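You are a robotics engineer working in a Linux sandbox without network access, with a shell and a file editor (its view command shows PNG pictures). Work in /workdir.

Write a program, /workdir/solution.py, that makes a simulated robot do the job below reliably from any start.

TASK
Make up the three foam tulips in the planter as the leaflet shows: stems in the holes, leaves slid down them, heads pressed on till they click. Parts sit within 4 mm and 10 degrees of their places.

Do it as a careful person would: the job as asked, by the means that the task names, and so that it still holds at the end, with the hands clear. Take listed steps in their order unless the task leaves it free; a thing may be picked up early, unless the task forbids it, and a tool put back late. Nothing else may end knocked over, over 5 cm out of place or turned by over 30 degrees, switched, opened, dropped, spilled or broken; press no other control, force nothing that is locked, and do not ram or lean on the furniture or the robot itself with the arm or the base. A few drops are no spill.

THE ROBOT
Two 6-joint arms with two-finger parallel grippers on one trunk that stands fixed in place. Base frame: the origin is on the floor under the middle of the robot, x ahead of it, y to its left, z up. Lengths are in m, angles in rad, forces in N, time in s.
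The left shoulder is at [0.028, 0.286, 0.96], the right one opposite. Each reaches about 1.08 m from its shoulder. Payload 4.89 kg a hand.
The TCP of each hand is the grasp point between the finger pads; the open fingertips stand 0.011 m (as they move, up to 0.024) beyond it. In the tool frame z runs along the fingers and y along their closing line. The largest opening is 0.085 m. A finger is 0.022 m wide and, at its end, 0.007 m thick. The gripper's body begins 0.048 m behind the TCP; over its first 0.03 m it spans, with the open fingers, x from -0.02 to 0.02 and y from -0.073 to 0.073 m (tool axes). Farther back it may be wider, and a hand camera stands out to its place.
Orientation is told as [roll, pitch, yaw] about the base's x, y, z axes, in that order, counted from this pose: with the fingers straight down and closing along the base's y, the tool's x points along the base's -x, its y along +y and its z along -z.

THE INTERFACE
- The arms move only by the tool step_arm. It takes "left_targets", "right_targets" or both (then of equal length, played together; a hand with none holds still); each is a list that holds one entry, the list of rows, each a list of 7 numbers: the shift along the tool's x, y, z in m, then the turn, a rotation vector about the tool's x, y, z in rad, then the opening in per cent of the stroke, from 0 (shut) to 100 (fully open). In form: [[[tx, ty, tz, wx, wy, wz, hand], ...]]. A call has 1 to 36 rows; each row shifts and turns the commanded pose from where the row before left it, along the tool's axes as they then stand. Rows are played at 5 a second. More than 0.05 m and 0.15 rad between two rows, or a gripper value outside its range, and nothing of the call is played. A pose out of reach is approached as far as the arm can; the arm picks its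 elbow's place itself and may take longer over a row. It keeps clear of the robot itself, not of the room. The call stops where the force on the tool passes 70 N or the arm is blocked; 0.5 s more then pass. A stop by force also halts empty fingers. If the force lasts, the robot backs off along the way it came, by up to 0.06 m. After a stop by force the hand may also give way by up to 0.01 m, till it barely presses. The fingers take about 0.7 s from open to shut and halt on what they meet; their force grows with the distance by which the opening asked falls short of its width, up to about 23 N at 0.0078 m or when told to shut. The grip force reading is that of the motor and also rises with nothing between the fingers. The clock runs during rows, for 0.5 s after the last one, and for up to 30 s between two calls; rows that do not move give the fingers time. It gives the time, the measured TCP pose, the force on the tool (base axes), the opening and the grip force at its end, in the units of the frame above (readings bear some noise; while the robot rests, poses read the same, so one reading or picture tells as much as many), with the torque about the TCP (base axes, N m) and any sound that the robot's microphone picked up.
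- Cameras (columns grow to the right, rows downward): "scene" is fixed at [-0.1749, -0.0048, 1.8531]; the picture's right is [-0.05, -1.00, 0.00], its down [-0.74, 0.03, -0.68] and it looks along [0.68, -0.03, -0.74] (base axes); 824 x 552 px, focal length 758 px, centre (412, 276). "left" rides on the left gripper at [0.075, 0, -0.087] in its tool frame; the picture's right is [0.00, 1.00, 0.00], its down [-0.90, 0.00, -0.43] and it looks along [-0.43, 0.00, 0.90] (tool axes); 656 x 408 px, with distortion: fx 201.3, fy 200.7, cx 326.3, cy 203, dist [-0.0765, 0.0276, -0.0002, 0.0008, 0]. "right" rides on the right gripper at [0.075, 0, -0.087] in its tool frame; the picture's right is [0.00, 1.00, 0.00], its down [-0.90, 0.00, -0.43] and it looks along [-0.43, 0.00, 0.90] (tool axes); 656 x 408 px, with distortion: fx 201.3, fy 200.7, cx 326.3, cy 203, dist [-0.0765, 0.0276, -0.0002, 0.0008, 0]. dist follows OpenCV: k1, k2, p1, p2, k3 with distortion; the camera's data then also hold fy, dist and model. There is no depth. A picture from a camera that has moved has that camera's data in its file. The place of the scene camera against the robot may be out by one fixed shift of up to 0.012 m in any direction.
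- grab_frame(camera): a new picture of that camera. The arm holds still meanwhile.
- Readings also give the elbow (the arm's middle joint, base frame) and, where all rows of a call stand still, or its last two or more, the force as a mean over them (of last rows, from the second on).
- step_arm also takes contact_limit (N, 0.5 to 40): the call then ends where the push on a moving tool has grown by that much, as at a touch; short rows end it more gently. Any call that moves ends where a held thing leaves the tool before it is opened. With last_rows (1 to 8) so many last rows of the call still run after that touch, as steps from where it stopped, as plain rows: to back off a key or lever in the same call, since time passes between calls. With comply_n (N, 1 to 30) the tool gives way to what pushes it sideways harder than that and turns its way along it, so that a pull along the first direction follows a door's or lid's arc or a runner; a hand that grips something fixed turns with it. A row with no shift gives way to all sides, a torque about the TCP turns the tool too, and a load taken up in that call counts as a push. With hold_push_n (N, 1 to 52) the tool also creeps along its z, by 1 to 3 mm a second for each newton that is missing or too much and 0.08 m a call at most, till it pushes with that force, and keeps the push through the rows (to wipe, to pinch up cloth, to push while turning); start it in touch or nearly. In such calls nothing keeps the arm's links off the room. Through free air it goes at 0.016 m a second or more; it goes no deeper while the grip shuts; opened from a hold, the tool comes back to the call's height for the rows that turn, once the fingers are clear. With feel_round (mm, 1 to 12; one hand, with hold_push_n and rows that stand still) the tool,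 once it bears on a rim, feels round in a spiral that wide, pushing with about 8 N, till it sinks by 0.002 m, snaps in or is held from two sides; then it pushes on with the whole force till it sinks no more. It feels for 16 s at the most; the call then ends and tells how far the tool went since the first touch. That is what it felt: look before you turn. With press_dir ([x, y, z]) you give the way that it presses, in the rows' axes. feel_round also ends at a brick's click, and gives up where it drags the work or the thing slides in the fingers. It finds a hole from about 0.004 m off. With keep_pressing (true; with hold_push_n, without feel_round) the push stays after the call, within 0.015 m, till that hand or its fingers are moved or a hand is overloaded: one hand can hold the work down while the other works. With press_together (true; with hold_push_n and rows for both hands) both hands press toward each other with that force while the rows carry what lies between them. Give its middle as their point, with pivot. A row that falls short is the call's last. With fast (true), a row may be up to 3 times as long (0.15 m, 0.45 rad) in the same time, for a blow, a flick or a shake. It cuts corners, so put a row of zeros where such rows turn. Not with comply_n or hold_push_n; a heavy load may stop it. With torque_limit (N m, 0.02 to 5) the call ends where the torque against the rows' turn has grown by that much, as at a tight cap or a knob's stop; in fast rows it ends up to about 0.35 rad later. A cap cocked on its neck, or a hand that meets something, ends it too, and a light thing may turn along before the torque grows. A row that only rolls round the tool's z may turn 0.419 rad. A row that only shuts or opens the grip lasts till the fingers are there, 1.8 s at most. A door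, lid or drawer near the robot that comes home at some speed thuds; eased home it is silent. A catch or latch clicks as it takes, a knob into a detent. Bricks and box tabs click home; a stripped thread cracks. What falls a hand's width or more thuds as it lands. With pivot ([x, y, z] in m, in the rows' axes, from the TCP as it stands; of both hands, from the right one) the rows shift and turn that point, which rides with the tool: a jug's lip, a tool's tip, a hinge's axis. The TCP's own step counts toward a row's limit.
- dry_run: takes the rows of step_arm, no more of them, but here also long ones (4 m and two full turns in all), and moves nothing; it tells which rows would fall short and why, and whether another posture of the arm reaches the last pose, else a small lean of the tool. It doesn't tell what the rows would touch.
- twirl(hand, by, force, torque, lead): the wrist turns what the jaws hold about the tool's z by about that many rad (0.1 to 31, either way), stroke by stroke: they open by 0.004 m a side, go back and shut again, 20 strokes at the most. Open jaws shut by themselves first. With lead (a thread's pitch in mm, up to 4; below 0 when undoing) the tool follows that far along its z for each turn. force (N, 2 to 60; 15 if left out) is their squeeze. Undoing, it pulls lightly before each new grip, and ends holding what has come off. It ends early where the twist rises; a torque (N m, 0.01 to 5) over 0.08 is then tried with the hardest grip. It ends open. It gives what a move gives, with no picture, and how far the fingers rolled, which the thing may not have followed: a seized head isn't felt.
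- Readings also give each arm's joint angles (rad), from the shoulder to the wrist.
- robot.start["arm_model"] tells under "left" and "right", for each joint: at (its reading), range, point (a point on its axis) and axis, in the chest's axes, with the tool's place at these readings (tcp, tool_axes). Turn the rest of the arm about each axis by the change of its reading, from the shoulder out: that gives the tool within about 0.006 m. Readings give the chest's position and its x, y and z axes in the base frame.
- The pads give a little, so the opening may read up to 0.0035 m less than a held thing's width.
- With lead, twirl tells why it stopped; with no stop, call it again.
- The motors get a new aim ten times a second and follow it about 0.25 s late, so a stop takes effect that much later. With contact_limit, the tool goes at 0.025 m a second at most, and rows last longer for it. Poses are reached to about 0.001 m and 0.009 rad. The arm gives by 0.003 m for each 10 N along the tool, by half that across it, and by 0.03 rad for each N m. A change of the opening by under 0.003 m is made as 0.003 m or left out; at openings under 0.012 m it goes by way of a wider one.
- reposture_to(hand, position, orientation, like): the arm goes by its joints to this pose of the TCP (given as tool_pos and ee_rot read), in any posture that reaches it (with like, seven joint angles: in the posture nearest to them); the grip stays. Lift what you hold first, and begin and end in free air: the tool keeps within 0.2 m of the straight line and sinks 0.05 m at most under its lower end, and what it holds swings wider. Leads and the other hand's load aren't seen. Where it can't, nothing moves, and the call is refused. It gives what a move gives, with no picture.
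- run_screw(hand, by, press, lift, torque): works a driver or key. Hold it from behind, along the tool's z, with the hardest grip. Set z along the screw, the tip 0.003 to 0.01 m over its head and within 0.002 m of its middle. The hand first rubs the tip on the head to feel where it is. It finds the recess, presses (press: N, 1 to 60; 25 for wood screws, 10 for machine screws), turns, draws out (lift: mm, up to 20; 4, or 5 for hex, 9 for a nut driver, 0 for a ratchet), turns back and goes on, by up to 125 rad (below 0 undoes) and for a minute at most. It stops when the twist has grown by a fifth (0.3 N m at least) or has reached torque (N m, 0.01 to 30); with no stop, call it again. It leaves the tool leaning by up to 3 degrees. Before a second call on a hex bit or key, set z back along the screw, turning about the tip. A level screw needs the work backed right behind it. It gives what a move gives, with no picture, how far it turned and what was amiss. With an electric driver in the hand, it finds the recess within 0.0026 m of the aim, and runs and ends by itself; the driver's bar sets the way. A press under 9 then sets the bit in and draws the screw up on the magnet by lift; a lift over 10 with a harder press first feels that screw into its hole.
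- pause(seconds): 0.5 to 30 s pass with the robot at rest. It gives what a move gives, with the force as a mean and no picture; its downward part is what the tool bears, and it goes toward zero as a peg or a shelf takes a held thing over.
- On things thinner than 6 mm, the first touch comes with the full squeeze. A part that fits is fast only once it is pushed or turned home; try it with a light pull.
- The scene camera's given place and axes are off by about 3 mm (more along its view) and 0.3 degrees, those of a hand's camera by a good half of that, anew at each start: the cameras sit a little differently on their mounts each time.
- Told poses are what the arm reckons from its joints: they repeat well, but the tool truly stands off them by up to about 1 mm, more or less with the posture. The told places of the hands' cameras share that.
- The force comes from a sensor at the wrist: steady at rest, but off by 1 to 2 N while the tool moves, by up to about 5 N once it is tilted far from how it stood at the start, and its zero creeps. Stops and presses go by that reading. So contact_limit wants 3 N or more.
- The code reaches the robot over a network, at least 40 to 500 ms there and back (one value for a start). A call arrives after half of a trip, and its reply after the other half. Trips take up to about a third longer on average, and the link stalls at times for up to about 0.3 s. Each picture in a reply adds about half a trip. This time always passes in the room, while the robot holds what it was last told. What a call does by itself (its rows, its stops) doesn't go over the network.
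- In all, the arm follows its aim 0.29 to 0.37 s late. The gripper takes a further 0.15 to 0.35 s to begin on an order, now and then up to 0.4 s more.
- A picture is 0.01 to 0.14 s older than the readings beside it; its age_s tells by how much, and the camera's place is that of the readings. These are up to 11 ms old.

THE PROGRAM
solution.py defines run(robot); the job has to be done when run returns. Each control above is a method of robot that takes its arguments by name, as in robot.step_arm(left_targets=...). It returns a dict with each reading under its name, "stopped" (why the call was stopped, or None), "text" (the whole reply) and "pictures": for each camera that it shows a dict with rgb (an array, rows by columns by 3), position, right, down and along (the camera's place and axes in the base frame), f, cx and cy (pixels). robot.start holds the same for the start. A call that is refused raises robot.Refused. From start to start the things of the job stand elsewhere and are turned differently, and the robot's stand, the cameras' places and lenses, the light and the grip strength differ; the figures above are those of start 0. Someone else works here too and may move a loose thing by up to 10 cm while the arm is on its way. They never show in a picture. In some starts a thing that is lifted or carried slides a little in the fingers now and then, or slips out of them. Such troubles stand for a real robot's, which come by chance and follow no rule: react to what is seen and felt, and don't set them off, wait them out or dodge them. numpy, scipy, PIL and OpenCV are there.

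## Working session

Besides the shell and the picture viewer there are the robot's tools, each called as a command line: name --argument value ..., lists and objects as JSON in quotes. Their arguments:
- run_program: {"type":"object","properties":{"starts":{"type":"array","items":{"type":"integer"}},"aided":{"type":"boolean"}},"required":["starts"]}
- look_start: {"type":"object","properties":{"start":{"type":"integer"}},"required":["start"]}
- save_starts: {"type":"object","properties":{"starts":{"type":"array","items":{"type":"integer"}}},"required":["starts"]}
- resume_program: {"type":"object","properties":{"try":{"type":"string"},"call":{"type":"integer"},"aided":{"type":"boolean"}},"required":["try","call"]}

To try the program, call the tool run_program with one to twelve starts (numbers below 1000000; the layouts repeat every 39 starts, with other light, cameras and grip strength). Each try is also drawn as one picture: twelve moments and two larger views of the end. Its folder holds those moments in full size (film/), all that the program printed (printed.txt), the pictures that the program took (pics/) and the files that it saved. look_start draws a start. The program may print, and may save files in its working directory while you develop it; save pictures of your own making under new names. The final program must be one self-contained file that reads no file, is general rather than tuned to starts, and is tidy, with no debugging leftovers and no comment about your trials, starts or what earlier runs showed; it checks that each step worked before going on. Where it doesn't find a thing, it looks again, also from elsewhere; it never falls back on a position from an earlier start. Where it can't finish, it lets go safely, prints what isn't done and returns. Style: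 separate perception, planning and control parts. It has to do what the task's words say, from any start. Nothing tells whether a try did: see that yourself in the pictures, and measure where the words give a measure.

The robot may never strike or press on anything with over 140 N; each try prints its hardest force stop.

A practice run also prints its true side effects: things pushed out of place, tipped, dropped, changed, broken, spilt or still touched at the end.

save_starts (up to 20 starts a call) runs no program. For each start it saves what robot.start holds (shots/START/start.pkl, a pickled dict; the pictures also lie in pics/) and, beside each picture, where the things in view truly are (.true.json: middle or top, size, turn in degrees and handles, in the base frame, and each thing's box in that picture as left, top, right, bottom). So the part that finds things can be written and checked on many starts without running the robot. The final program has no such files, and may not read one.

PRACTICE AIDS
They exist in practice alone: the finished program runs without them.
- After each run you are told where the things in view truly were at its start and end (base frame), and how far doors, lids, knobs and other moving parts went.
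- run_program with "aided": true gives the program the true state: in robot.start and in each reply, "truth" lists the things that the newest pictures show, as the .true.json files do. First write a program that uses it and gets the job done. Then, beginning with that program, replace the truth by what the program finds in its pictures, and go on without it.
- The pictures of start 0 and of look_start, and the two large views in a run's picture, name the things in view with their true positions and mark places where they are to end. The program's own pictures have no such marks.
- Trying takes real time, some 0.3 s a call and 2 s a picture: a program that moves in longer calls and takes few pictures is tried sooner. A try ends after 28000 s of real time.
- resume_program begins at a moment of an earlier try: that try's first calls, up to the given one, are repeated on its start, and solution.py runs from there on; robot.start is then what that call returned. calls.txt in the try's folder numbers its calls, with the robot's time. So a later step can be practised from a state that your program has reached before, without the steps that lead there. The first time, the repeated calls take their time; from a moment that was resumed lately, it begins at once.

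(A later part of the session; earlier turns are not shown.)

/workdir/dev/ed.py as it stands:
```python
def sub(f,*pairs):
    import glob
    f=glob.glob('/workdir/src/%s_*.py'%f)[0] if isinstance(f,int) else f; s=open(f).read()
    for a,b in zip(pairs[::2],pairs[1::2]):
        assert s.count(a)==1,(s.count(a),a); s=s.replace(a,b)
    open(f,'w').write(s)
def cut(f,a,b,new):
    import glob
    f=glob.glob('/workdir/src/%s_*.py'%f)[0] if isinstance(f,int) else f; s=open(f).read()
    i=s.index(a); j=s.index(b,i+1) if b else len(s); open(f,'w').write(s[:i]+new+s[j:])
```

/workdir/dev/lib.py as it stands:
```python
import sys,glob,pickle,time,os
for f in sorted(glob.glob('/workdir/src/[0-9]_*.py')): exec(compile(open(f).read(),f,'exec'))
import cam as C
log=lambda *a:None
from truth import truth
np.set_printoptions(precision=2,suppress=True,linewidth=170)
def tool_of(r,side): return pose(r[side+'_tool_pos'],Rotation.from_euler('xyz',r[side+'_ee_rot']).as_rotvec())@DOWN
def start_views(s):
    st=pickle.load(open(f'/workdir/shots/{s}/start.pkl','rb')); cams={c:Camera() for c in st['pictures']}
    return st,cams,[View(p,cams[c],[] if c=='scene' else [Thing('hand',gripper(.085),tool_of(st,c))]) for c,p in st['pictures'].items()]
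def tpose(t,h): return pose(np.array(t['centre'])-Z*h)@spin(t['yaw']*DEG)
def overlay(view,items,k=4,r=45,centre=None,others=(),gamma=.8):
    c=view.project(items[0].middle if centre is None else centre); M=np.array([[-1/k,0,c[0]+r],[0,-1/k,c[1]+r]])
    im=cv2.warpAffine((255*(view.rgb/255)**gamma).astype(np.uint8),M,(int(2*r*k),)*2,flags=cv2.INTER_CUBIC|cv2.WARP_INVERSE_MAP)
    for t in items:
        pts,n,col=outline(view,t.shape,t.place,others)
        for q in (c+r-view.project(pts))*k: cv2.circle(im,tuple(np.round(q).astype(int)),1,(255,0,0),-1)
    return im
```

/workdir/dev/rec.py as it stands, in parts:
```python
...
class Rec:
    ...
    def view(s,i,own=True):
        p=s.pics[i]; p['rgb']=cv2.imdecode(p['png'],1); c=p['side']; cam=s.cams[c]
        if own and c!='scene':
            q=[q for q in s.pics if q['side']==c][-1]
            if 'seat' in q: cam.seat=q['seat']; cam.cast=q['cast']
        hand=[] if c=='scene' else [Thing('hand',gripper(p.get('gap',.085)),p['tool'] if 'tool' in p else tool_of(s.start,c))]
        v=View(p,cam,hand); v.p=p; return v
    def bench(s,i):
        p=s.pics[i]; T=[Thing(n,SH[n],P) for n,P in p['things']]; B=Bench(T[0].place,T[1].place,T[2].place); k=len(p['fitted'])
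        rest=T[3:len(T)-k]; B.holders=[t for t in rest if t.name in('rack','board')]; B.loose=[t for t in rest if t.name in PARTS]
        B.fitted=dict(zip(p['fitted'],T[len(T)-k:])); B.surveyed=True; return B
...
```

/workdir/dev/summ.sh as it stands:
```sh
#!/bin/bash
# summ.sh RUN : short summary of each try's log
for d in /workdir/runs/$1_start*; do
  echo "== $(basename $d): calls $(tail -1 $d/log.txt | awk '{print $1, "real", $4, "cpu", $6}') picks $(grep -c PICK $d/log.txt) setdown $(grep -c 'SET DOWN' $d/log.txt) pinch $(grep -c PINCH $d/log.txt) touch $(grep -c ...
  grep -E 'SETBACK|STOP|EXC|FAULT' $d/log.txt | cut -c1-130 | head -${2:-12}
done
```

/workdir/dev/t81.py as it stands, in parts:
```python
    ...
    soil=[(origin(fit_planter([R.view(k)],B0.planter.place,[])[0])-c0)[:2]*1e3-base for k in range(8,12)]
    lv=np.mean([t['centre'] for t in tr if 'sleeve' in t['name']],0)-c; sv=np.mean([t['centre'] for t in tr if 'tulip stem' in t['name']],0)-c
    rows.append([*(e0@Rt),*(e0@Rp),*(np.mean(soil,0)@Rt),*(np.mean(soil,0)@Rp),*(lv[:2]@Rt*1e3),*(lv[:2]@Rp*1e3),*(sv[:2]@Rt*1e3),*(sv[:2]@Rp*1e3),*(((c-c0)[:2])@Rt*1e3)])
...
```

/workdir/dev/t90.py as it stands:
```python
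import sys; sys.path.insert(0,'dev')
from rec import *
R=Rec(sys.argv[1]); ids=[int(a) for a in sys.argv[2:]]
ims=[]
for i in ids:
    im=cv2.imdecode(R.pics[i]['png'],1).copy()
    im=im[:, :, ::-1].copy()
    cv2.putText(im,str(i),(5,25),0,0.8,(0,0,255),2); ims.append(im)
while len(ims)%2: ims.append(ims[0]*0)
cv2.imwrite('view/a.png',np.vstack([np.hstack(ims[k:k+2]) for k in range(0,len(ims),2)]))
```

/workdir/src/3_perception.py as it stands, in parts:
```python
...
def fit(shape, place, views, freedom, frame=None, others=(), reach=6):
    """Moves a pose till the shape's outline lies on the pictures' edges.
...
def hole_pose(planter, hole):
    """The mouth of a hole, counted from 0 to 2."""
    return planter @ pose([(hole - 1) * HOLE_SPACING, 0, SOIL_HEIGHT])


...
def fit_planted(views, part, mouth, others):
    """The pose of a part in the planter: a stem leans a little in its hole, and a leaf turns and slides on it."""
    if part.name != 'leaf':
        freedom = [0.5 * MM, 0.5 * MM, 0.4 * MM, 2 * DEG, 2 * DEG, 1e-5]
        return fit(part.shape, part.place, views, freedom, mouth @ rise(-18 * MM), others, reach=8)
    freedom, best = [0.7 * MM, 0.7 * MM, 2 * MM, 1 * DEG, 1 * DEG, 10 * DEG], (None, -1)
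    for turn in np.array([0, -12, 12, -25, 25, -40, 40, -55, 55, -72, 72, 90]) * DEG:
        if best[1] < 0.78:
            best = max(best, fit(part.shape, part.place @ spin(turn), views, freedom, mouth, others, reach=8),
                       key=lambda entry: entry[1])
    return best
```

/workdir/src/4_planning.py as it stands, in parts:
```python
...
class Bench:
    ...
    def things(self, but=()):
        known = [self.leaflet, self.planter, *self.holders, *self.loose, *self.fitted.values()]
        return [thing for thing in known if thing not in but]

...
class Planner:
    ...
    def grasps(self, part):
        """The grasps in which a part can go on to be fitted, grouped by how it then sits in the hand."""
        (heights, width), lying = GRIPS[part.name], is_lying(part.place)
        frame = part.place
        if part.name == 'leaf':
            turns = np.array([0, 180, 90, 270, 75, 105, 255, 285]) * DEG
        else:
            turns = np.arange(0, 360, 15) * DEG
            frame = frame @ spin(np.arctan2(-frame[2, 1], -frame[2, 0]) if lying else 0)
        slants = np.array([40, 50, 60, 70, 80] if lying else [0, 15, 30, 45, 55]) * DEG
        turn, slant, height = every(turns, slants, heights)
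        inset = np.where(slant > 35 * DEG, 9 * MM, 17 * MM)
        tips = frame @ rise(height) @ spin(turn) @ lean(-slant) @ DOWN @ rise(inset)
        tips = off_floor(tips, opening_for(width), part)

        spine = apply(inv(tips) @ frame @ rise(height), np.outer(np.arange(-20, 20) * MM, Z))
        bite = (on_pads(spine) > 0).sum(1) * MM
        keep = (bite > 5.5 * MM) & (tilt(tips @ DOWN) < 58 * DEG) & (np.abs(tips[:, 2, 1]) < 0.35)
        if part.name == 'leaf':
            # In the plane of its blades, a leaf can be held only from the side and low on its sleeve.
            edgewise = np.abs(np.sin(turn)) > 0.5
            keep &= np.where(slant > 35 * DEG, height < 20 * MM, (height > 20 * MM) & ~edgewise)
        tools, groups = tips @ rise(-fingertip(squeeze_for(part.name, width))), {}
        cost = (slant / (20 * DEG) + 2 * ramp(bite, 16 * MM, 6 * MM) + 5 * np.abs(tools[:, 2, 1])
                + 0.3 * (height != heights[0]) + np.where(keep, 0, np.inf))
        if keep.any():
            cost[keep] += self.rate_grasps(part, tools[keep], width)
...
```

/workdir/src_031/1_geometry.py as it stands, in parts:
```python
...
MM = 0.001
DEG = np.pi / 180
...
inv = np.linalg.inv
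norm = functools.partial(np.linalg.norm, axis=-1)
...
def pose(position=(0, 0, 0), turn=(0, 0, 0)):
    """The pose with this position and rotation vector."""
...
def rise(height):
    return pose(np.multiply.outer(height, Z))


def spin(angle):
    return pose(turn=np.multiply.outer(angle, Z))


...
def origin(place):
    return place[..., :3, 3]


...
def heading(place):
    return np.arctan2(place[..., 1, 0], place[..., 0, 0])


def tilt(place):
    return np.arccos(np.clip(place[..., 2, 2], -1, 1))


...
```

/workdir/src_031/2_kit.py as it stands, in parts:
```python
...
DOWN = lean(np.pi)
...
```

```bash
cd /workdir; dev/summ.sh 038 | cut -c1-200; grep -v '    mv' runs/038_start197/log.txt | awk '$1>=250' | grep -E "yellow|SETBACK|ENTER|HOME|SET DOWN|FAULT|STOP" | grep -v "cand\|stock" | cut -c1-150 | head -130
```

```text
== 038_start185: calls 439 real 2285.16 cpu 96.59 picks 11 setdown 2 pinch 4 touch 7 enter 9 thud 0 | The three tulips are made up.
 45 p18 FAULT slide 10.62
 89 p28 FAULT slide 9.40
289 p81 FAULT slide 18.80
317 p87 FAULT slide 9.05
== 038_start192: calls 463 real 2321.90 cpu 109.96 picks 13 setdown 1 pinch 2 touch 4 enter 10 thud 2 | The three tulips are made up.
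 65 p21 FAULT slide 15.02
 91 p27 FAULT slide 18.17
121 p34 SETBACK a move was stopped in row 15 (right hand): the held thing left the tool 
124 p35 SETBACK the leaf part is not in the hand 
226 p67 SETBACK a move was stopped in row 7 (right hand): the held thing left the tool 
229 p68 SETBACK the leaf part is not in the hand 
347 p100 SETBACK the white part is no longer where it was 
408 p117 FAULT slide 19.75
== 038_start195: calls 491 real 2589.18 cpu 130.75 picks 14 setdown 4 pinch 2 touch 4 enter 9 thud 1 | The three tulips are made up.
102 p33 FAULT slide 7.89
164 p51 FAULT slide 5.49
255 p76 SETBACK the pink part is no longer where it was 
359 p110 FAULT slide 8.19
432 p129 FAULT slide 19.90
== 038_start196: calls 255 real 1206.27 cpu 38.90 picks 9 setdown 0 pinch 1 touch 3 enter 9 thud 0 | The three tulips are made up.
 60 p21 FAULT slide 8.51
103 p31 FAULT slide 8.79
187 p53 FAULT slide 16.69
== 038_start197: calls 614 real 3183.55 cpu 159.69 picks 16 setdown 6 pinch 4 touch 2 enter 17 thud 2 | Not done: the stem of tulip 2 is 6.8 mm from its place; the yellow head of tulip 2 is not fitted
 20 p11 FAULT slide 19.90
 47 p17 FAULT slide 18.55
106 p30 SETBACK a move was stopped in row 22 (right hand): the held thing left the tool 
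109 p31 SETBACK the leaf part is not in the hand 
224 p67 FAULT slide 19.75
314 p89 FAULT slide 19.31
416 p114 FAULT slide 13.68
436 p118 SETBACK a move was stopped in row 9 (right hand): the held thing left the tool 
440 p119 SETBACK the yellow part is not in the hand 
505 p141 FAULT slide 20.68
596 p167 FAULT slide 15.48
606 p169 SETBACK a move was stopped in row 24 (right hand): the held thing left the tool 
== 038_start198: calls 333 real 1623.35 cpu 62.83 picks 10 setdown 1 pinch 1 touch 4 enter 9 thud 0 | The three tulips are made up.
 24 p13 FAULT slide 12.07
 90 p28 FAULT slide 13.97
111 p33 FAULT slide 11.36
== 038_start199: calls 283 real 1300.14 cpu 46.78 picks 9 setdown 0 pinch 0 touch 6 enter 9 thud 0 | The three tulips are made up.
 20 p11 FAULT slide 16.89
 40 p16 FAULT slide 5.82
117 p36 FAULT slide 8.71
== 038_start200: calls 299 real 1415.26 cpu 52.45 picks 10 setdown 0 pinch 0 touch 4 enter 10 thud 1 | The three tulips are made up.
 20 p11 FAULT slide 16.87
 65 p21 FAULT slide 20.25
159 p46 SETBACK the pink part is no longer where it was 
242 p69 FAULT slide 13.31
== 038_start201: calls 599 real 3207.88 cpu 160.39 picks 18 setdown 1 pinch 0 touch 9 enter 9 thud 0 | The three tulips are made up.
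105 p32 SETBACK something is in the way of the leaf part 
132 p42 SETBACK something is in the way of the leaf part 
159 p52 SETBACK something is in the way of the leaf part 
186 p62 SETBACK something is in the way of the leaf part 
213 p72 SETBACK something is in the way of the leaf part 
240 p82 SETBACK something is in the way of the leaf part 
268 p92 SETBACK something is in the way of the leaf part 
294 p102 SETBACK something is in the way of the leaf part 
378 p127 FAULT slide 12.96
406 p135 FAULT slide 7.84
438 p141 FAULT slide 6.71
== 038_start202: calls 292 real 1468.95 cpu 50.69 picks 9 setdown 0 pinch 1 touch 5 enter 9 thud 1 | The three tulips are made up.
 24 p13 FAULT slide 12.19
== 038_start203: calls 245 real 1103.03 cpu 41.62 picks 9 setdown 0 pinch 0 touch 3 enter 9 thud 0 | The three tulips are made up.
 20 p11 FAULT slide 11.69
== 038_start204: calls 367 real 1791.66 cpu 65.41 picks 10 setdown 0 pinch 5 touch 4 enter 11 thud 1 | The three tulips are made up.
 86 p26 FAULT slide 19.51
209 p52 FAULT slide 18.72
241 p59 SETBACK the white part is no longer where it was 
254 p73   ENTER 2.50 11.11
255 p73   HOME 28.26 False
314 p89 FAULT slide 19.31
330 p93   ENTER 0.00 10.74
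331 p93   HOME 13.25 True
359 p99   ENTER 0.00 10.72
360 p99   HOME 14.14 True
372 p101 PICK <yellow e[1.0 1.1 -1.5] t0.2/0.0> 0.01 slant 0.00 w 34.50
375 p102   refit 0.64 1.00 <yellow e[-0.6 -0.6 -1.5] t0.5/0.0>
381 p103   held 0.70 None 24.70 <yellow e[-1.1 -1.0 -1.6] t0.7/0.0> d [-0.3 -0.5 0.2]
384 p104   held 0.57 None 24.70 <yellow e[0.4 1.2 -1.8] t0.2/1.0> d [-1.3 -0.0 -0.6]
386 p105   held 0.49 None 24.70 <yellow e[0.3 1.7 -1.4] t0.0/1.0> d [0.2 -0.1 0.1]
388 p105   ENTER 0.00 10.67
389 p105   HOME 19.63 True
394 p105 SET DOWN <yellow e[-283.2 292.1 -136.4] t0.1/1.0> -0.00
416 p114 FAULT slide 13.68
416 p114 PICK <yellow e[0.6 0.6 -1.1] t0.2/0.0> 0.01 slant 0.00 w 34.50
419 p115   refit 0.83 1.00 <yellow e[-0.3 1.4 -1.1] t0.5/0.0>
425 p116   held 0.64 None 24.30 <yellow e[-0.5 0.3 0.2] t1.4/1.0> d [-1.0 -0.7 -12.6]
428 p117   held 0.63 None 24.30 <yellow e[-0.4 0.2 0.2] t0.2/1.0> d [-0.4 -0.7 -0.3]
430 p118   held 0.62 None 24.30 <yellow e[-1.0 0.3 0.1] t0.4/1.0> d [0.0 -0.2 -0.0]
432 p118   ENTER 0.00 11.27
433 p118   HOME 19.03 True
436 p118 SETBACK a move was stopped in row 9 (right hand): the held thing left the tool 
438 p119   held 0.03 None 20.50 <yellow e[0.6 -0.4 147.2] t0.4/0.0> d [-0.5 1.0 0.4]
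440 p119 SETBACK the yellow part is not in the hand 
460 p128   measure ('yellow', 1) 0.05 [0.3 0.0 0.2 0.3] <yellow e[-45.6 -13.1 20.0] t1.3/1.0> off 3.25 0.01
460 p128 PICK <yellow e[0.4 0.6 -1.9] t0.3/0.0> 0.04 slant 0.00 w 34.50
463 p129   refit 0.78 1.00 <yellow e[0.1 1.4 -1.9] t0.8/0.0>
470 p130   held 0.55 None 23.90 <yellow e[-0.5 1.9 -2.1] t1.7/1.0> d [-0.7 0.3 -0.1]
473 p131   held 0.63 None 23.90 <yellow e[2.0 1.4 -5.3] t0.9/1.0> d [1.4 0.2 0.7]
475 p132   held 0.58 None 23.90 <yellow e[1.8 0.5 -5.7] t0.2/0.0> d [-0.4 -0.3 -0.3]
477 p132   ENTER 0.00 10.50
478 p132   HOME 22.37 False
483 p132 SET DOWN <yellow e[-282.4 292.8 -140.7] t0.2/1.0> -0.01
505 p141 FAULT slide 20.68
505 p141 PICK <yellow e[-0.2 0.7 -1.7] t0.3/0.0> 0.03 slant 0.00 w 34.50
508 p142   refit 0.83 1.00 <yellow e[-0.8 0.6 -1.7] t0.7/0.0>
515 p143   held 0.60 None 23.90 <yellow e[-0.4 1.0 -1.8] t0.5/1.0> d [-0.1 0.2 -20.9]
518 p144   held 0.62 None 23.90 <yellow e[-0.3 0.3 -2.0] t0.1/1.0> d [-0.4 -0.4 -0.2]
520 p145   held 0.66 None 23.90 <yellow e[0.3 0.5 -2.2] t0.4/0.0> d [-0.1 -0.1 -0.1]
525 p145   ENTER 0.00 10.52
526 p145   HOME 20.29 True
531 p145 SET DOWN <yellow e[-283.8 293.2 -136.0] t0.1/1.0> -0.00
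553 p154 PICK <yellow e[0.5 0.6 -1.4] t0.3/0.0> 0.03 slant 0.00 w 34.50
556 p155   refit 0.83 1.00 <yellow e[-0.2 1.2 -1.4] t0.8/0.0>
562 p156   held 0.59 None 24.70 <yellow e[-0.3 1.1 -1.2] t1.2/0.0> d [-0.5 0.8 0.2]
565 p157   held 0.54 None 24.70 <yellow e[0.4 0.9 -1.5] t0.5/1.0> d [-0.5 -0.6 -0.4]
567 p158   held 0.55 None 24.70 <yellow e[0.2 -0.2 -1.6] t0.5/2.0> d [-0.3 -0.4 -0.2]
569 p158   ENTER 0.00 10.88
570 p158   HOME 19.45 True
575 p158 SET DOWN <yellow e[-282.9 292.5 -136.1] t0.1/1.0> -0.00
596 p167 FAULT slide 15.48
596 p167 PICK <yellow e[0.6 0.8 -1.4] t0.8/0.0> 0.08 slant 0.00 w 34.50
599 p168   refit 0.83 1.00 <yellow e[0.1 0.6 -1.4] t1.1/0.0>
605 p169   held 0.65 None 24.30 <yellow e[-0.7 1.6 -0.6] t1.3/1.0> d [-0.3 0.4 -14.9]
606 p169 SETBACK a move was stopped in row 24 (right hand): the held thing left the tool 
606 p169 STOP no more progress is being made 
609 p169 SET DOWN <yellow e[0.3 -1.0 -82.8] t0.6/1.0> -0.01
```

```bash
cd /workdir && awk '$1>=360 && $1<=395 || $1>=400 && $1<=434 || $1>=560 && $1<=572' runs/038_start197/log.txt | grep -v "cand\|stock" | grep -E "stem|planter|ENTER|HOME|38[7-9] |39[01] " | cut -c1-160; python dev/t90.py 038_start197 104 105 117 118
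```

```text
360 p99   HOME 14.14 True
366 p101   planter 0.83 [0.6 -0.1 -0.0] 0.03
384 p104   planter 0.87 [1.1 -0.4 -0.0] 0.04
384 p104   stem 0.29 <stem e[-7.8 5.3 -0.3] t3.1/3.0>
386 p105   planter 0.83 [1.1 -0.4 -0.0] -0.04
386 p105   stem 0.24 <stem e[-7.8 5.3 -0.3] t3.1/3.0>
387 p105     mv 5 3.50 e [-0.3 0.1 0.3] 0.54 F [-0.1 -0.2 -0.1] gap 24.70 9.60 t 890.80  
388 p105     mv 9 3.50 e [-0.1 0.1 0.3] 0.29 F [-0.4 -0.3 0.0] gap 24.70 9.20 t 893.30  
388 p105   ENTER 0.00 10.67
389 p105     mv 11 4 e [-1.9 2.0 3.4] 0.26 F [-0.9 0.0 0.7] gap 33.80 30.60 t 896.10 stopped in row 11 (right hand): the force on the tool changed by as much as
389 p105   HOME 19.63 True
390 p105     mv 12 15 e [0.1 0.1 -0.3] 0.00 F [-0.4 -0.1 -0.4] gap 33.80 31.20 t 899.30  
391 p105     mv 36  e [0.7 0.6 0.0] 0.27 F [-0.1 -0.2 -0.8] gap 33.80 30.80 t 913.30  
407 p110 planter q 0.83
416 p114   planter 0.69 [-0.1 -0.5 -0.0] 0.05
416 p114 planter <planter e[-0.8 0.9 -0.0] t0.0/0.0 y-0.1>
428 p117   planter 0.85 [-0.2 -0.1 0.0] -0.05
428 p117   stem 0.21 <stem e[-9.0 5.3 -0.3] t3.1/3.0>
430 p118   planter 0.65 [-1.4 -0.1 -0.0] -0.21
430 p118   stem 0.25 <stem e[-9.0 5.3 -0.3] t3.1/3.0>
432 p118   ENTER 0.00 11.27
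433 p118   HOME 19.03 True
565 p157   planter 0.82 [-0.1 -0.1 -0.0] -0.06
565 p157   stem 0.20 <stem e[-9.0 6.3 -0.3] t3.1/3.0>
567 p158   planter 0.75 [-3.2 0.0 0.0] -0.10
567 p158   stem 0.21 <stem e[-5.9 7.0 -0.3] t3.1/3.0>
569 p158   ENTER 0.00 10.88
570 p158   HOME 19.45 True
```

View /workdir/view/a.png

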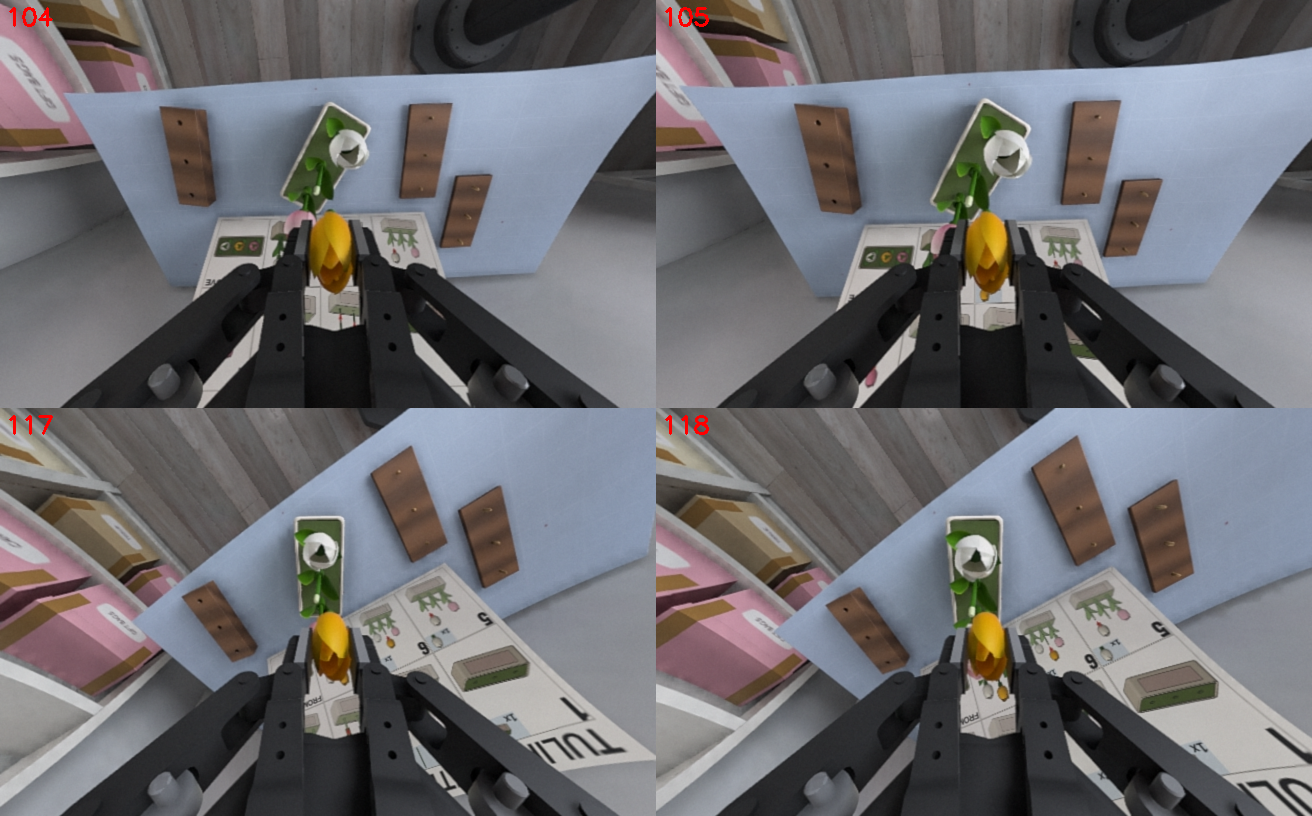

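```bash
cd /workdir && cat > dev/e2.py <<'E'
import sys; sys.path.insert(0,'dev')
from ed import *
sub(3,'''    if part.name != 'leaf':
        freedom = [0.5 * MM, 0.5 * MM, 0.4 * MM, 2 * DEG, 2 * DEG, 1e-5]
        return fit(part.shape, part.place, views, freedom, mouth @ rise(-18 * MM), others, reach=8)
    freedom, best = [0.7 * MM, 0.7 * MM, 2 * MM, 1 * DEG, 1 * DEG, 10 * DEG], (None, -1)
    for turn in np.array([0, -12, 12, -25, 25, -40, 40, -55, 55, -72, 72, 90]) * DEG:
        if best[1] < 0.78:
            best = max(best, fit(part.shape, part.place @ spin(turn), views, freedom, mouth, others, reach=8),
                       key=lambda entry: entry[1])
    return best
''','''    if part.name == 'leaf':
        pivot, freedom = mouth, [0.7 * MM, 0.7 * MM, 2 * MM, 1 * DEG, 1 * DEG, 10 * DEG]
        starts = part.place @ spin(np.array([0, -12, 12, -25, 25, -40, 40, -55, 55, -72, 72, 90]) * DEG)
    else:
        pivot, freedom = mouth @ rise(-18 * MM), [0.5 * MM, 0.5 * MM, 0.4 * MM, 2 * DEG, 2 * DEG, 1e-5]
        leans = pose(turn=2.5 * DEG * np.array([0 * X, X, -X, Y, -Y]))
        starts = [part.place, *pivot @ leans @ rise((inv(pivot) @ part.place)[2, 3])]
    best = None, -1
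    for start in starts:
        if best[1] < 0.78:
            place, quality = fit(part.shape, start, views, freedom, pivot, others, reach=8)
            if quality > best[1] + (0 if part.name == 'leaf' else 0.08):
                best = place, quality
    return best
''')
E
python dev/e2.py; cat > dev/t100.py <<'E'
import sys; sys.path.insert(0,'dev')
from rec import *
R=Rec('038_start197')
for a,b in ((104,105),(117,118),(157,158)):
    B=R.bench(a-0); stem=B.fitted['stem',1]; mouth=hole_pose(B.planter.place,1)
    V=[R.view(a),R.view(b)]
    t=min((t for t in V[0].p['truth'] if 'tulip stem' in t['name']),key=lambda t:norm(np.subtract(t['centre'],stem.middle)))
    for vs in (V[:1],V):
        P,q=fit_planted(vs,stem,mouth,B.things([stem])); print(a,round(q,2),(origin(P@rise(.07))-t['centre'])*1e3,tilt(P)/DEG)
E
python dev/t100.py; awk '$1>=96 && $1<=108' runs/038_start201/log.txt | cut -c1-170;  grep -E "PICK|refit|SETBACK|SET DOWN|DRAG" runs/038_start201/log.txt | awk '$1>=96 && $1<=380' | cut -c1-170
```

```text
104 0.6 [-0.38  0.05 -0.19] 2.2738881821223993
104 0.73 [-0.38 -0.03 -0.19] 2.3457299546845887
117 0.51 [-0.86 -0.07 -0.26] 2.934876827758082
117 0.61 [-0.89 -0.13 -0.26] 2.917131173067839
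157 0.55 [-0.82  0.86 -0.26] 2.971699274691914
157 0.66 [-0.87  0.76 -0.27] 2.9538806911957787
 96 p30     mv 9 3.50 e [0.4 0.2 -0.3] 0.31 F [-0.6 -0.1 -0.6] gap 18.70 22.20 t 231.60  
 96 p30   ENTER 0.00 11.32
 97 p30     mv 12 4 e [-0.4 -0.8 -0.1] 0.43 F [-0.6 0.1 0.0] gap 18.70 22.60 t 235.00  
 97 p30   HOME 28.13 False
 98 p30     mv 2  e [0.4 0.1 0.1] 0.11 F [-0.3 -0.1 0.1] gap 30.80 0.10 t 236.70  
 99 p30     mv 5  e [0.1 0.5 0.6] 0.23 F [-0.2 0.1 -0.2] gap 30.80 0.10 t 238.60  
100 p31   measure ('leaf', 1) 0.79 [1.0] <leaf e[0.1 -1.3 0.2] t0.3/0.0 y0.4> off 0.59 3.42
100 p31 PICK <leaf e[0.1 -1.8 -0.4] t0.0/0.0 y-0.0> 6.69 slant 15.00 w 19.00
101 p31     mv 22  e [-0.5 -0.3 -0.1] 0.25 F [-0.6 -1.0 0.1] gap 30.80 0.10 t 245.00  
102 p32   refit 0.84 1.00 <leaf e[0.6 -1.3 -0.4] t0.4/0.0 y1.0>
103 p32     mv 2  e [-0.3 -0.4 -0.4] 0.45 F [-0.8 -0.8 0.0] gap 30.80 0.10 t 246.90  
104 p32     mv 14 5 e [-2.2 0.3 8.0] 0.29 F [-0.7 -0.7 -0.3] gap 30.80 0.10 t 250.70 stopped in row 14 (right hand): the force on the tool changed by as much as 
105 p32     mv 5  e [0.4 -0.9 0.5] 0.29 F [-0.8 -1.3 -0.4] gap 30.80 0.10 t 252.70  
105 p32 SETBACK something is in the way of the leaf part 
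106 p32     mv 9 15 e [-0.2 0.3 -0.9] 0.00 F [-0.8 -1.0 -0.2] gap 30.80 0.10 t 255.40  
107 p32     mv 2  e [0.1 0.1 0.0] 0.42 F [-0.7 -1.3 -0.6] gap 85.00 0.00 t 257.60  
108 p32     mv 23  e [-0.4 -0.8 -0.7] 0.35 F [-0.9 -0.7 -1.1] gap 85.00 0.20 t 263.20  
100 p31 PICK <leaf e[0.1 -1.8 -0.4] t0.0/0.0 y-0.0> 6.69 slant 15.00 w 19.00
102 p32   refit 0.84 1.00 <leaf e[0.6 -1.3 -0.4] t0.4/0.0 y1.0>
105 p32 SETBACK something is in the way of the leaf part 
125 p41 PICK <leaf e[-0.2 -1.8 -0.5] t0.1/0.0 y-0.4> 3.50 slant 0.00 w 19.00
129 p42   refit 0.75 0.97 <leaf e[-0.6 -1.8 -0.4] t0.2/0.0 y-0.6>
132 p42 SETBACK something is in the way of the leaf part 
153 p51 PICK <leaf e[-0.2 -1.5 -0.9] t0.3/0.0 y-0.9> 8.56 slant 15.00 w 19.00
156 p52   refit 0.81 1.00 <leaf e[0.4 -1.2 -0.9] t0.2/0.0 y0.7>
159 p52 SETBACK something is in the way of the leaf part 
180 p61 PICK <leaf e[0.0 -2.6 -0.3] t0.1/0.0 y-0.6> 12.23 slant 45.00 w 19.00
183 p62   refit 0.91 1.00 <leaf e[-1.9 -1.7 -0.3] t0.4/0.0 y-0.8>
186 p62 SETBACK something is in the way of the leaf part 
206 p71 PICK <leaf e[0.2 -1.9 -0.7] t0.1/0.0 y-0.3> 10.24 slant 0.00 w 19.00
210 p72   refit 0.75 0.97 <leaf e[-0.0 -2.0 -0.6] t0.3/0.0 y-0.5>
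213 p72 SETBACK something is in the way of the leaf part 
234 p81 PICK <leaf e[0.3 -2.2 -0.6] t0.2/0.0 y-0.1> 16.65 slant 15.00 w 19.00
237 p82   refit 0.81 1.00 <leaf e[1.1 -1.6 -0.5] t0.5/0.0 y0.3>
240 p82 SETBACK something is in the way of the leaf part 
261 p91 PICK <leaf e[0.1 -2.2 -0.5] t0.4/0.0 y-0.6> 15.72 slant 0.00 w 19.00
265 p92   refit 0.75 0.94 <leaf e[-0.1 -2.1 -0.4] t0.3/0.0 y-0.4>
268 p92 SETBACK something is in the way of the leaf part 
288 p101 PICK <leaf e[0.1 -2.2 -0.4] t0.4/0.0 y-0.5> 18.74 slant 45.00 w 19.00
291 p102   refit 0.90 1.00 <leaf e[-0.3 -1.5 -0.2] t0.5/0.0 y-0.6>
294 p102 SETBACK something is in the way of the leaf part 
315 p111 PICK <leaf e[0.1 -2.0 -0.4] t0.3/0.0 y0.3> 13.04 slant 15.00 w 19.00
318 p112   refit 0.90 1.00 <leaf e[0.7 -1.5 -0.3] t0.1/0.0 y0.4>
341 p116 PICK <leaf e[-0.1 -2.4 -0.6] t0.2/0.0 y-0.0> 3.10 slant 0.17 w 62.20
344 p117   refit 0.82 1.00 <leaf e[0.2 -2.5 -0.5] t0.1/0.0 y0.3>
353 p118 SET DOWN <leaf e[-2.3 151.7 -84.5] t0.2/1.0 y-1.1> -0.00
378 p127 PICK <leaf e[-0.5 -2.7 -0.4] t0.3/0.0 y-1.0> 1.24 slant 15.00 w 19.00
```

```bash
cd /workdir && grep -E "stock|stopped" runs/038_start201/log.txt | awk '$1<=345' | cut -c1-210 | head -30; cat > dev/t101.py <<'E'
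import sys; sys.path.insert(0,'dev')
from rec import *
R=Rec('038_start201')
for i in (32,42,52,62,72,82,92,102,112): p=R.pics[i]; print(i,np.round(origin(p['tool']),3),round(heading(p['tool'])/DEG),round(tilt(p['tool']@DOWN)/DEG),np.round(p['tool'][:3,2],2))
for n,P in R.pics[42]['things']: print(n,np.round(origin(P),3),round(heading(P)/DEG))
for t in R.pics[41]['truth']+R.pics[38]['truth']: print(t['name'],t['centre'],t['yaw'],t['size'])
E
python dev/t101.py; python dev/t90.py 038_start201 32 42 62 102
```

```text
 21 p11 stock <rack e[-2.0 0.9 0.0] t0.0/0.0> <board e[4.4 -2.9 0.0] t0.0/0.0> <board e[0.7 -4.8 3.0] t0.0/0.0> <yellow e[0.4 -1.9 -1.8] t1.1/0.0> <pink e[-0.2 -1.8 -0.6] t0.2/0.0> <white e[0.4 -1.1 -1.3] t0.3/
 38 p15     mv 10 4 e [0.2 -0.6 8.7] 0.29 F [1.1 -0.5 0.0] gap 5.90 38.30 t 108.90 stopped in row 7 (right hand): the force on the tool changed by as much as  
 57 p20     mv 10 4 e [-0.3 0.2 8.9] 0.22 F [0.5 -1.0 -0.1] gap 5.90 38.40 t 148.30 stopped in row 6 (right hand): the force on the tool changed by as much as  
 78 p25     mv 10 4 e [-0.1 0.2 9.1] 0.13 F [-0.7 -0.1 0.4] gap 5.90 38.60 t 188.80 stopped in row 7 (right hand): the force on the tool changed by as much as  
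104 p32     mv 14 5 e [-2.2 0.3 8.0] 0.29 F [-0.7 -0.7 -0.3] gap 30.80 0.10 t 250.70 stopped in row 14 (right hand): the force on the tool changed by as much as 
125 p41 stock <rack e[-2.5 0.3 0.0] t0.0/0.0> <board e[0.2 -6.2 0.0] t0.0/0.0> <board e[0.2 -0.6 3.0] t0.0/0.0> <yellow e[0.4 -2.0 -1.4] t1.1/0.0> <pink e[-0.9 -1.4 -1.2] t1.0/0.0> <white e[0.7 -1.0 -1.3] t0.1/
131 p42     mv 14 5 e [0.7 1.5 6.9] 0.19 F [-1.1 -0.3 0.4] gap 31.20 0.20 t 327.60 stopped in row 14 (right hand): the force on the tool changed by as much as 
153 p51 stock <rack e[-0.6 -0.5 0.0] t0.0/0.0> <board e[4.4 -6.2 0.0] t0.0/0.0> <board e[1.5 -3.6 3.0] t0.0/0.0> <yellow e[0.6 -1.7 -2.2] t1.7/0.0> <pink e[-0.3 -1.6 -1.3] t0.2/0.0> <white e[0.5 -0.8 -1.8] t0.6
158 p52     mv 15 5 e [-0.9 -0.0 3.6] 0.23 F [-0.9 -1.0 0.0] gap 31.20 0.70 t 403.70 stopped in row 15 (right hand): the force on the tool changed by as much as 
180 p61 stock <rack e[-2.5 0.3 0.0] t0.0/0.0> <board e[2.3 -4.1 0.0] t0.0/0.0> <board e[0.7 -4.8 3.0] t0.0/0.0> <yellow e[0.6 -2.3 -1.5] t1.7/0.0> <pink e[0.0 -2.1 -0.6] t0.2/0.0> <white e[0.6 -1.1 -1.2] t0.1/0
185 p62     mv 14 5 e [-3.9 0.7 4.5] 0.29 F [-0.7 -3.7 -0.3] gap 30.80 0.00 t 476.90 stopped in row 14 (right hand): the force on the tool changed by as much as 
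206 p71 stock <rack e[-2.5 0.3 0.0] t0.0/0.0> <board e[0.8 -4.1 0.0] t0.0/0.0> <board e[0.2 -0.6 3.0] t0.0/0.0> <yellow e[0.4 -1.9 -2.0] t1.2/0.0> <pink e[-0.8 -0.9 -2.0] t0.5/0.0> <white e[0.6 -0.9 -1.7] t0.1/
212 p72     mv 14 5 e [0.6 0.2 8.0] 0.34 F [-0.8 -0.5 0.7] gap 30.80 0.10 t 554.00 stopped in row 14 (right hand): the force on the tool changed by as much as 
234 p81 stock <rack e[-0.6 -0.5 0.0] t0.0/0.0> <board e[3.6 -5.3 0.0] t0.0/0.0> <board e[1.5 -3.6 3.0] t0.0/0.0> <yellow e[0.7 -2.0 -2.1] t1.5/0.0> <pink e[-0.2 -2.1 -1.2] t0.4/0.0> <white e[0.6 -1.0 -1.7] t0.1
239 p82     mv 15 5 e [-3.1 -0.3 9.3] 0.22 F [-0.6 -1.0 0.5] gap 31.60 0.10 t 630.50 stopped in row 15 (right hand): the force on the tool changed by as much as 
261 p91 stock <rack e[-2.5 0.3 0.0] t0.0/0.0> <board e[2.6 -5.3 0.0] t0.0/0.0> <board e[0.7 -4.8 3.0] t0.0/0.0> <yellow e[0.5 -1.8 -1.9] t1.5/0.0> <pink e[-0.3 -2.0 -0.6] t0.3/0.0> <white e[0.3 -1.0 -1.2] t0.7/
267 p92     mv 15 5 e [-0.3 1.0 7.3] 0.15 F [-0.3 -0.2 0.5] gap 31.60 0.10 t 709.80 stopped in row 15 (right hand): the force on the tool changed by as much as 
288 p101 stock <rack e[-2.5 0.3 0.0] t0.0/0.0> <board e[-0.2 -4.1 0.0] t0.0/0.0> <board e[0.2 -0.6 3.0] t0.0/0.0> <yellow e[0.2 -2.1 -1.7] t1.3/0.0> <pink e[-0.8 -1.2 -1.3] t1.1/0.0> <white e[0.6 -1.0 -1.4] t0.
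293 p102     mv 15 5 e [-9.4 -0.5 9.5] 0.16 F [-0.8 -3.0 -0.7] gap 30.80 0.00 t 785.10 stopped in row 14 (right hand): the force on the tool changed by as much as 
315 p111 stock <rack e[-0.6 -0.5 0.0] t0.0/0.0> <board e[2.0 -3.2 0.0] t0.0/0.0> <board e[1.5 -3.6 3.0] t0.0/0.0> <yellow e[0.5 -2.0 -1.8] t1.7/0.0> <pink e[-0.3 -1.8 -1.3] t0.2/0.0> <white e[0.5 -1.0 -1.8] t0.
320 p112     mv 15 5 e [-0.3 0.4 2.3] 0.24 F [-1.0 -0.6 -0.4] gap 31.20 0.10 t 860.70 stopped in row 15 (right hand): the force on the tool changed by as much as 
32 [0.58 0.11 0.83] -176 15 [ 0.26  0.02 -0.97]
42 [0.6  0.11 0.83] 4 1 [-0.01 -0.   -1.  ]
52 [0.58 0.1  0.83] -177 15 [ 0.26  0.02 -0.97]
62 [0.54 0.1  0.81] -177 45 [ 0.7   0.04 -0.71]
72 [0.61 0.1  0.83] 2 0 [-0. -0. -1.]
82 [0.59 0.1  0.83] -178 15 [ 0.26  0.   -0.97]
92 [0.61 0.1  0.83] 1 0 [ 0.01  0.   -1.  ]
102 [0.55 0.1  0.81] -178 44 [ 0.7   0.01 -0.71]
112 [ 0.63 -0.13  0.82] -155 15 [ 0.24  0.11 -0.97]
table [ 0.77 -0.04  0.72] -45
leaflet [ 0.82 -0.07  0.72] -48
planter [ 0.73 -0.16  0.72] -146
rack [ 0.84 -0.25  0.72] 29
board [0.55 0.07 0.72] 45
board [ 0.61 -0.02  0.72] 51
yellow [0.67 0.01 0.73] 73
pink [0.46 0.18 0.72] -85
white [ 0.6  -0.03  0.73] 24
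leaf [ 0.65 -0.12  0.72] -155
leaf [0.6  0.11 0.73] -176
stem [ 0.77 -0.13  0.73] -146
stem [ 0.69 -0.19  0.73] -146
stem [ 0.73 -0.16  0.75] -146
leaf [ 0.73 -0.16  0.78] -79
tulip planter [0.732, -0.158, 0.749] -146.0 [0.164, 0.074, 0.058]
tulip stem [0.773, -0.129, 0.798] -41.0 [0.006, 0.006, 0.14]
tulip stem [0.691, -0.186, 0.798] -54.0 [0.006, 0.006, 0.14]
tulip stem [0.732, -0.158, 0.818] -53.0 [0.006, 0.006, 0.14]
tulip leaf sleeve [0.648, -0.118, 0.757] 25.0 [0.064, 0.019, 0.075]
tulip leaf sleeve [0.602, 0.108, 0.767] 4.0 [0.064, 0.019, 0.075]
tulip leaf sleeve [0.732, -0.158, 0.813] 101.0 [0.064, 0.019, 0.075]
tulip head [0.464, 0.181, 0.75] -93.0 [0.035, 0.035, 0.06]
tulip head [0.664, 0.012, 0.76] 111.0 [0.035, 0.035, 0.06]
tulip head [0.596, -0.029, 0.76] -29.0 [0.035, 0.035, 0.06]
stem rack [0.839, -0.25, 0.736] -62.0 [0.056, 0.168, 0.032]
leaflet [0.896, -0.002, 0.853] -48.0 [0.42, 0.193, 0.265]
flower board [0.614, -0.018, 0.73] -38.0 [0.07, 0.168, 0.02]
leaf board [0.551, 0.078, 0.733] -44.0 [0.07, 0.168, 0.026]
tulip planter [0.732, -0.158, 0.749] -146.0 [0.164, 0.074, 0.058]
tulip stem [0.773, -0.129, 0.798] -41.0 [0.006, 0.006, 0.14]
tulip stem [0.691, -0.186, 0.798] -54.0 [0.006, 0.006, 0.14]
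tulip stem [0.732, -0.158, 0.818] -53.0 [0.006, 0.006, 0.14]
tulip leaf sleeve [0.648, -0.118, 0.757] 25.0 [0.064, 0.019, 0.075]
tulip leaf sleeve [0.602, 0.108, 0.767] 4.0 [0.064, 0.019, 0.075]
tulip leaf sleeve [0.732, -0.158, 0.813] 101.0 [0.064, 0.019, 0.075]
tulip head [0.464, 0.181, 0.75] -93.0 [0.035, 0.035, 0.06]
tulip head [0.664, 0.012, 0.76] 111.0 [0.035, 0.035, 0.06]
tulip head [0.596, -0.029, 0.76] -29.0 [0.035, 0.035, 0.06]
stem rack [0.839, -0.25, 0.736] -62.0 [0.056, 0.168, 0.032]
leaflet [0.896, -0.002, 0.853] -48.0 [0.42, 0.193, 0.265]
flower board [0.614, -0.018, 0.73] -38.0 [0.07, 0.168, 0.02]
leaf board [0.551, 0.078, 0.733] -44.0 [0.07, 0.168, 0.026]
```

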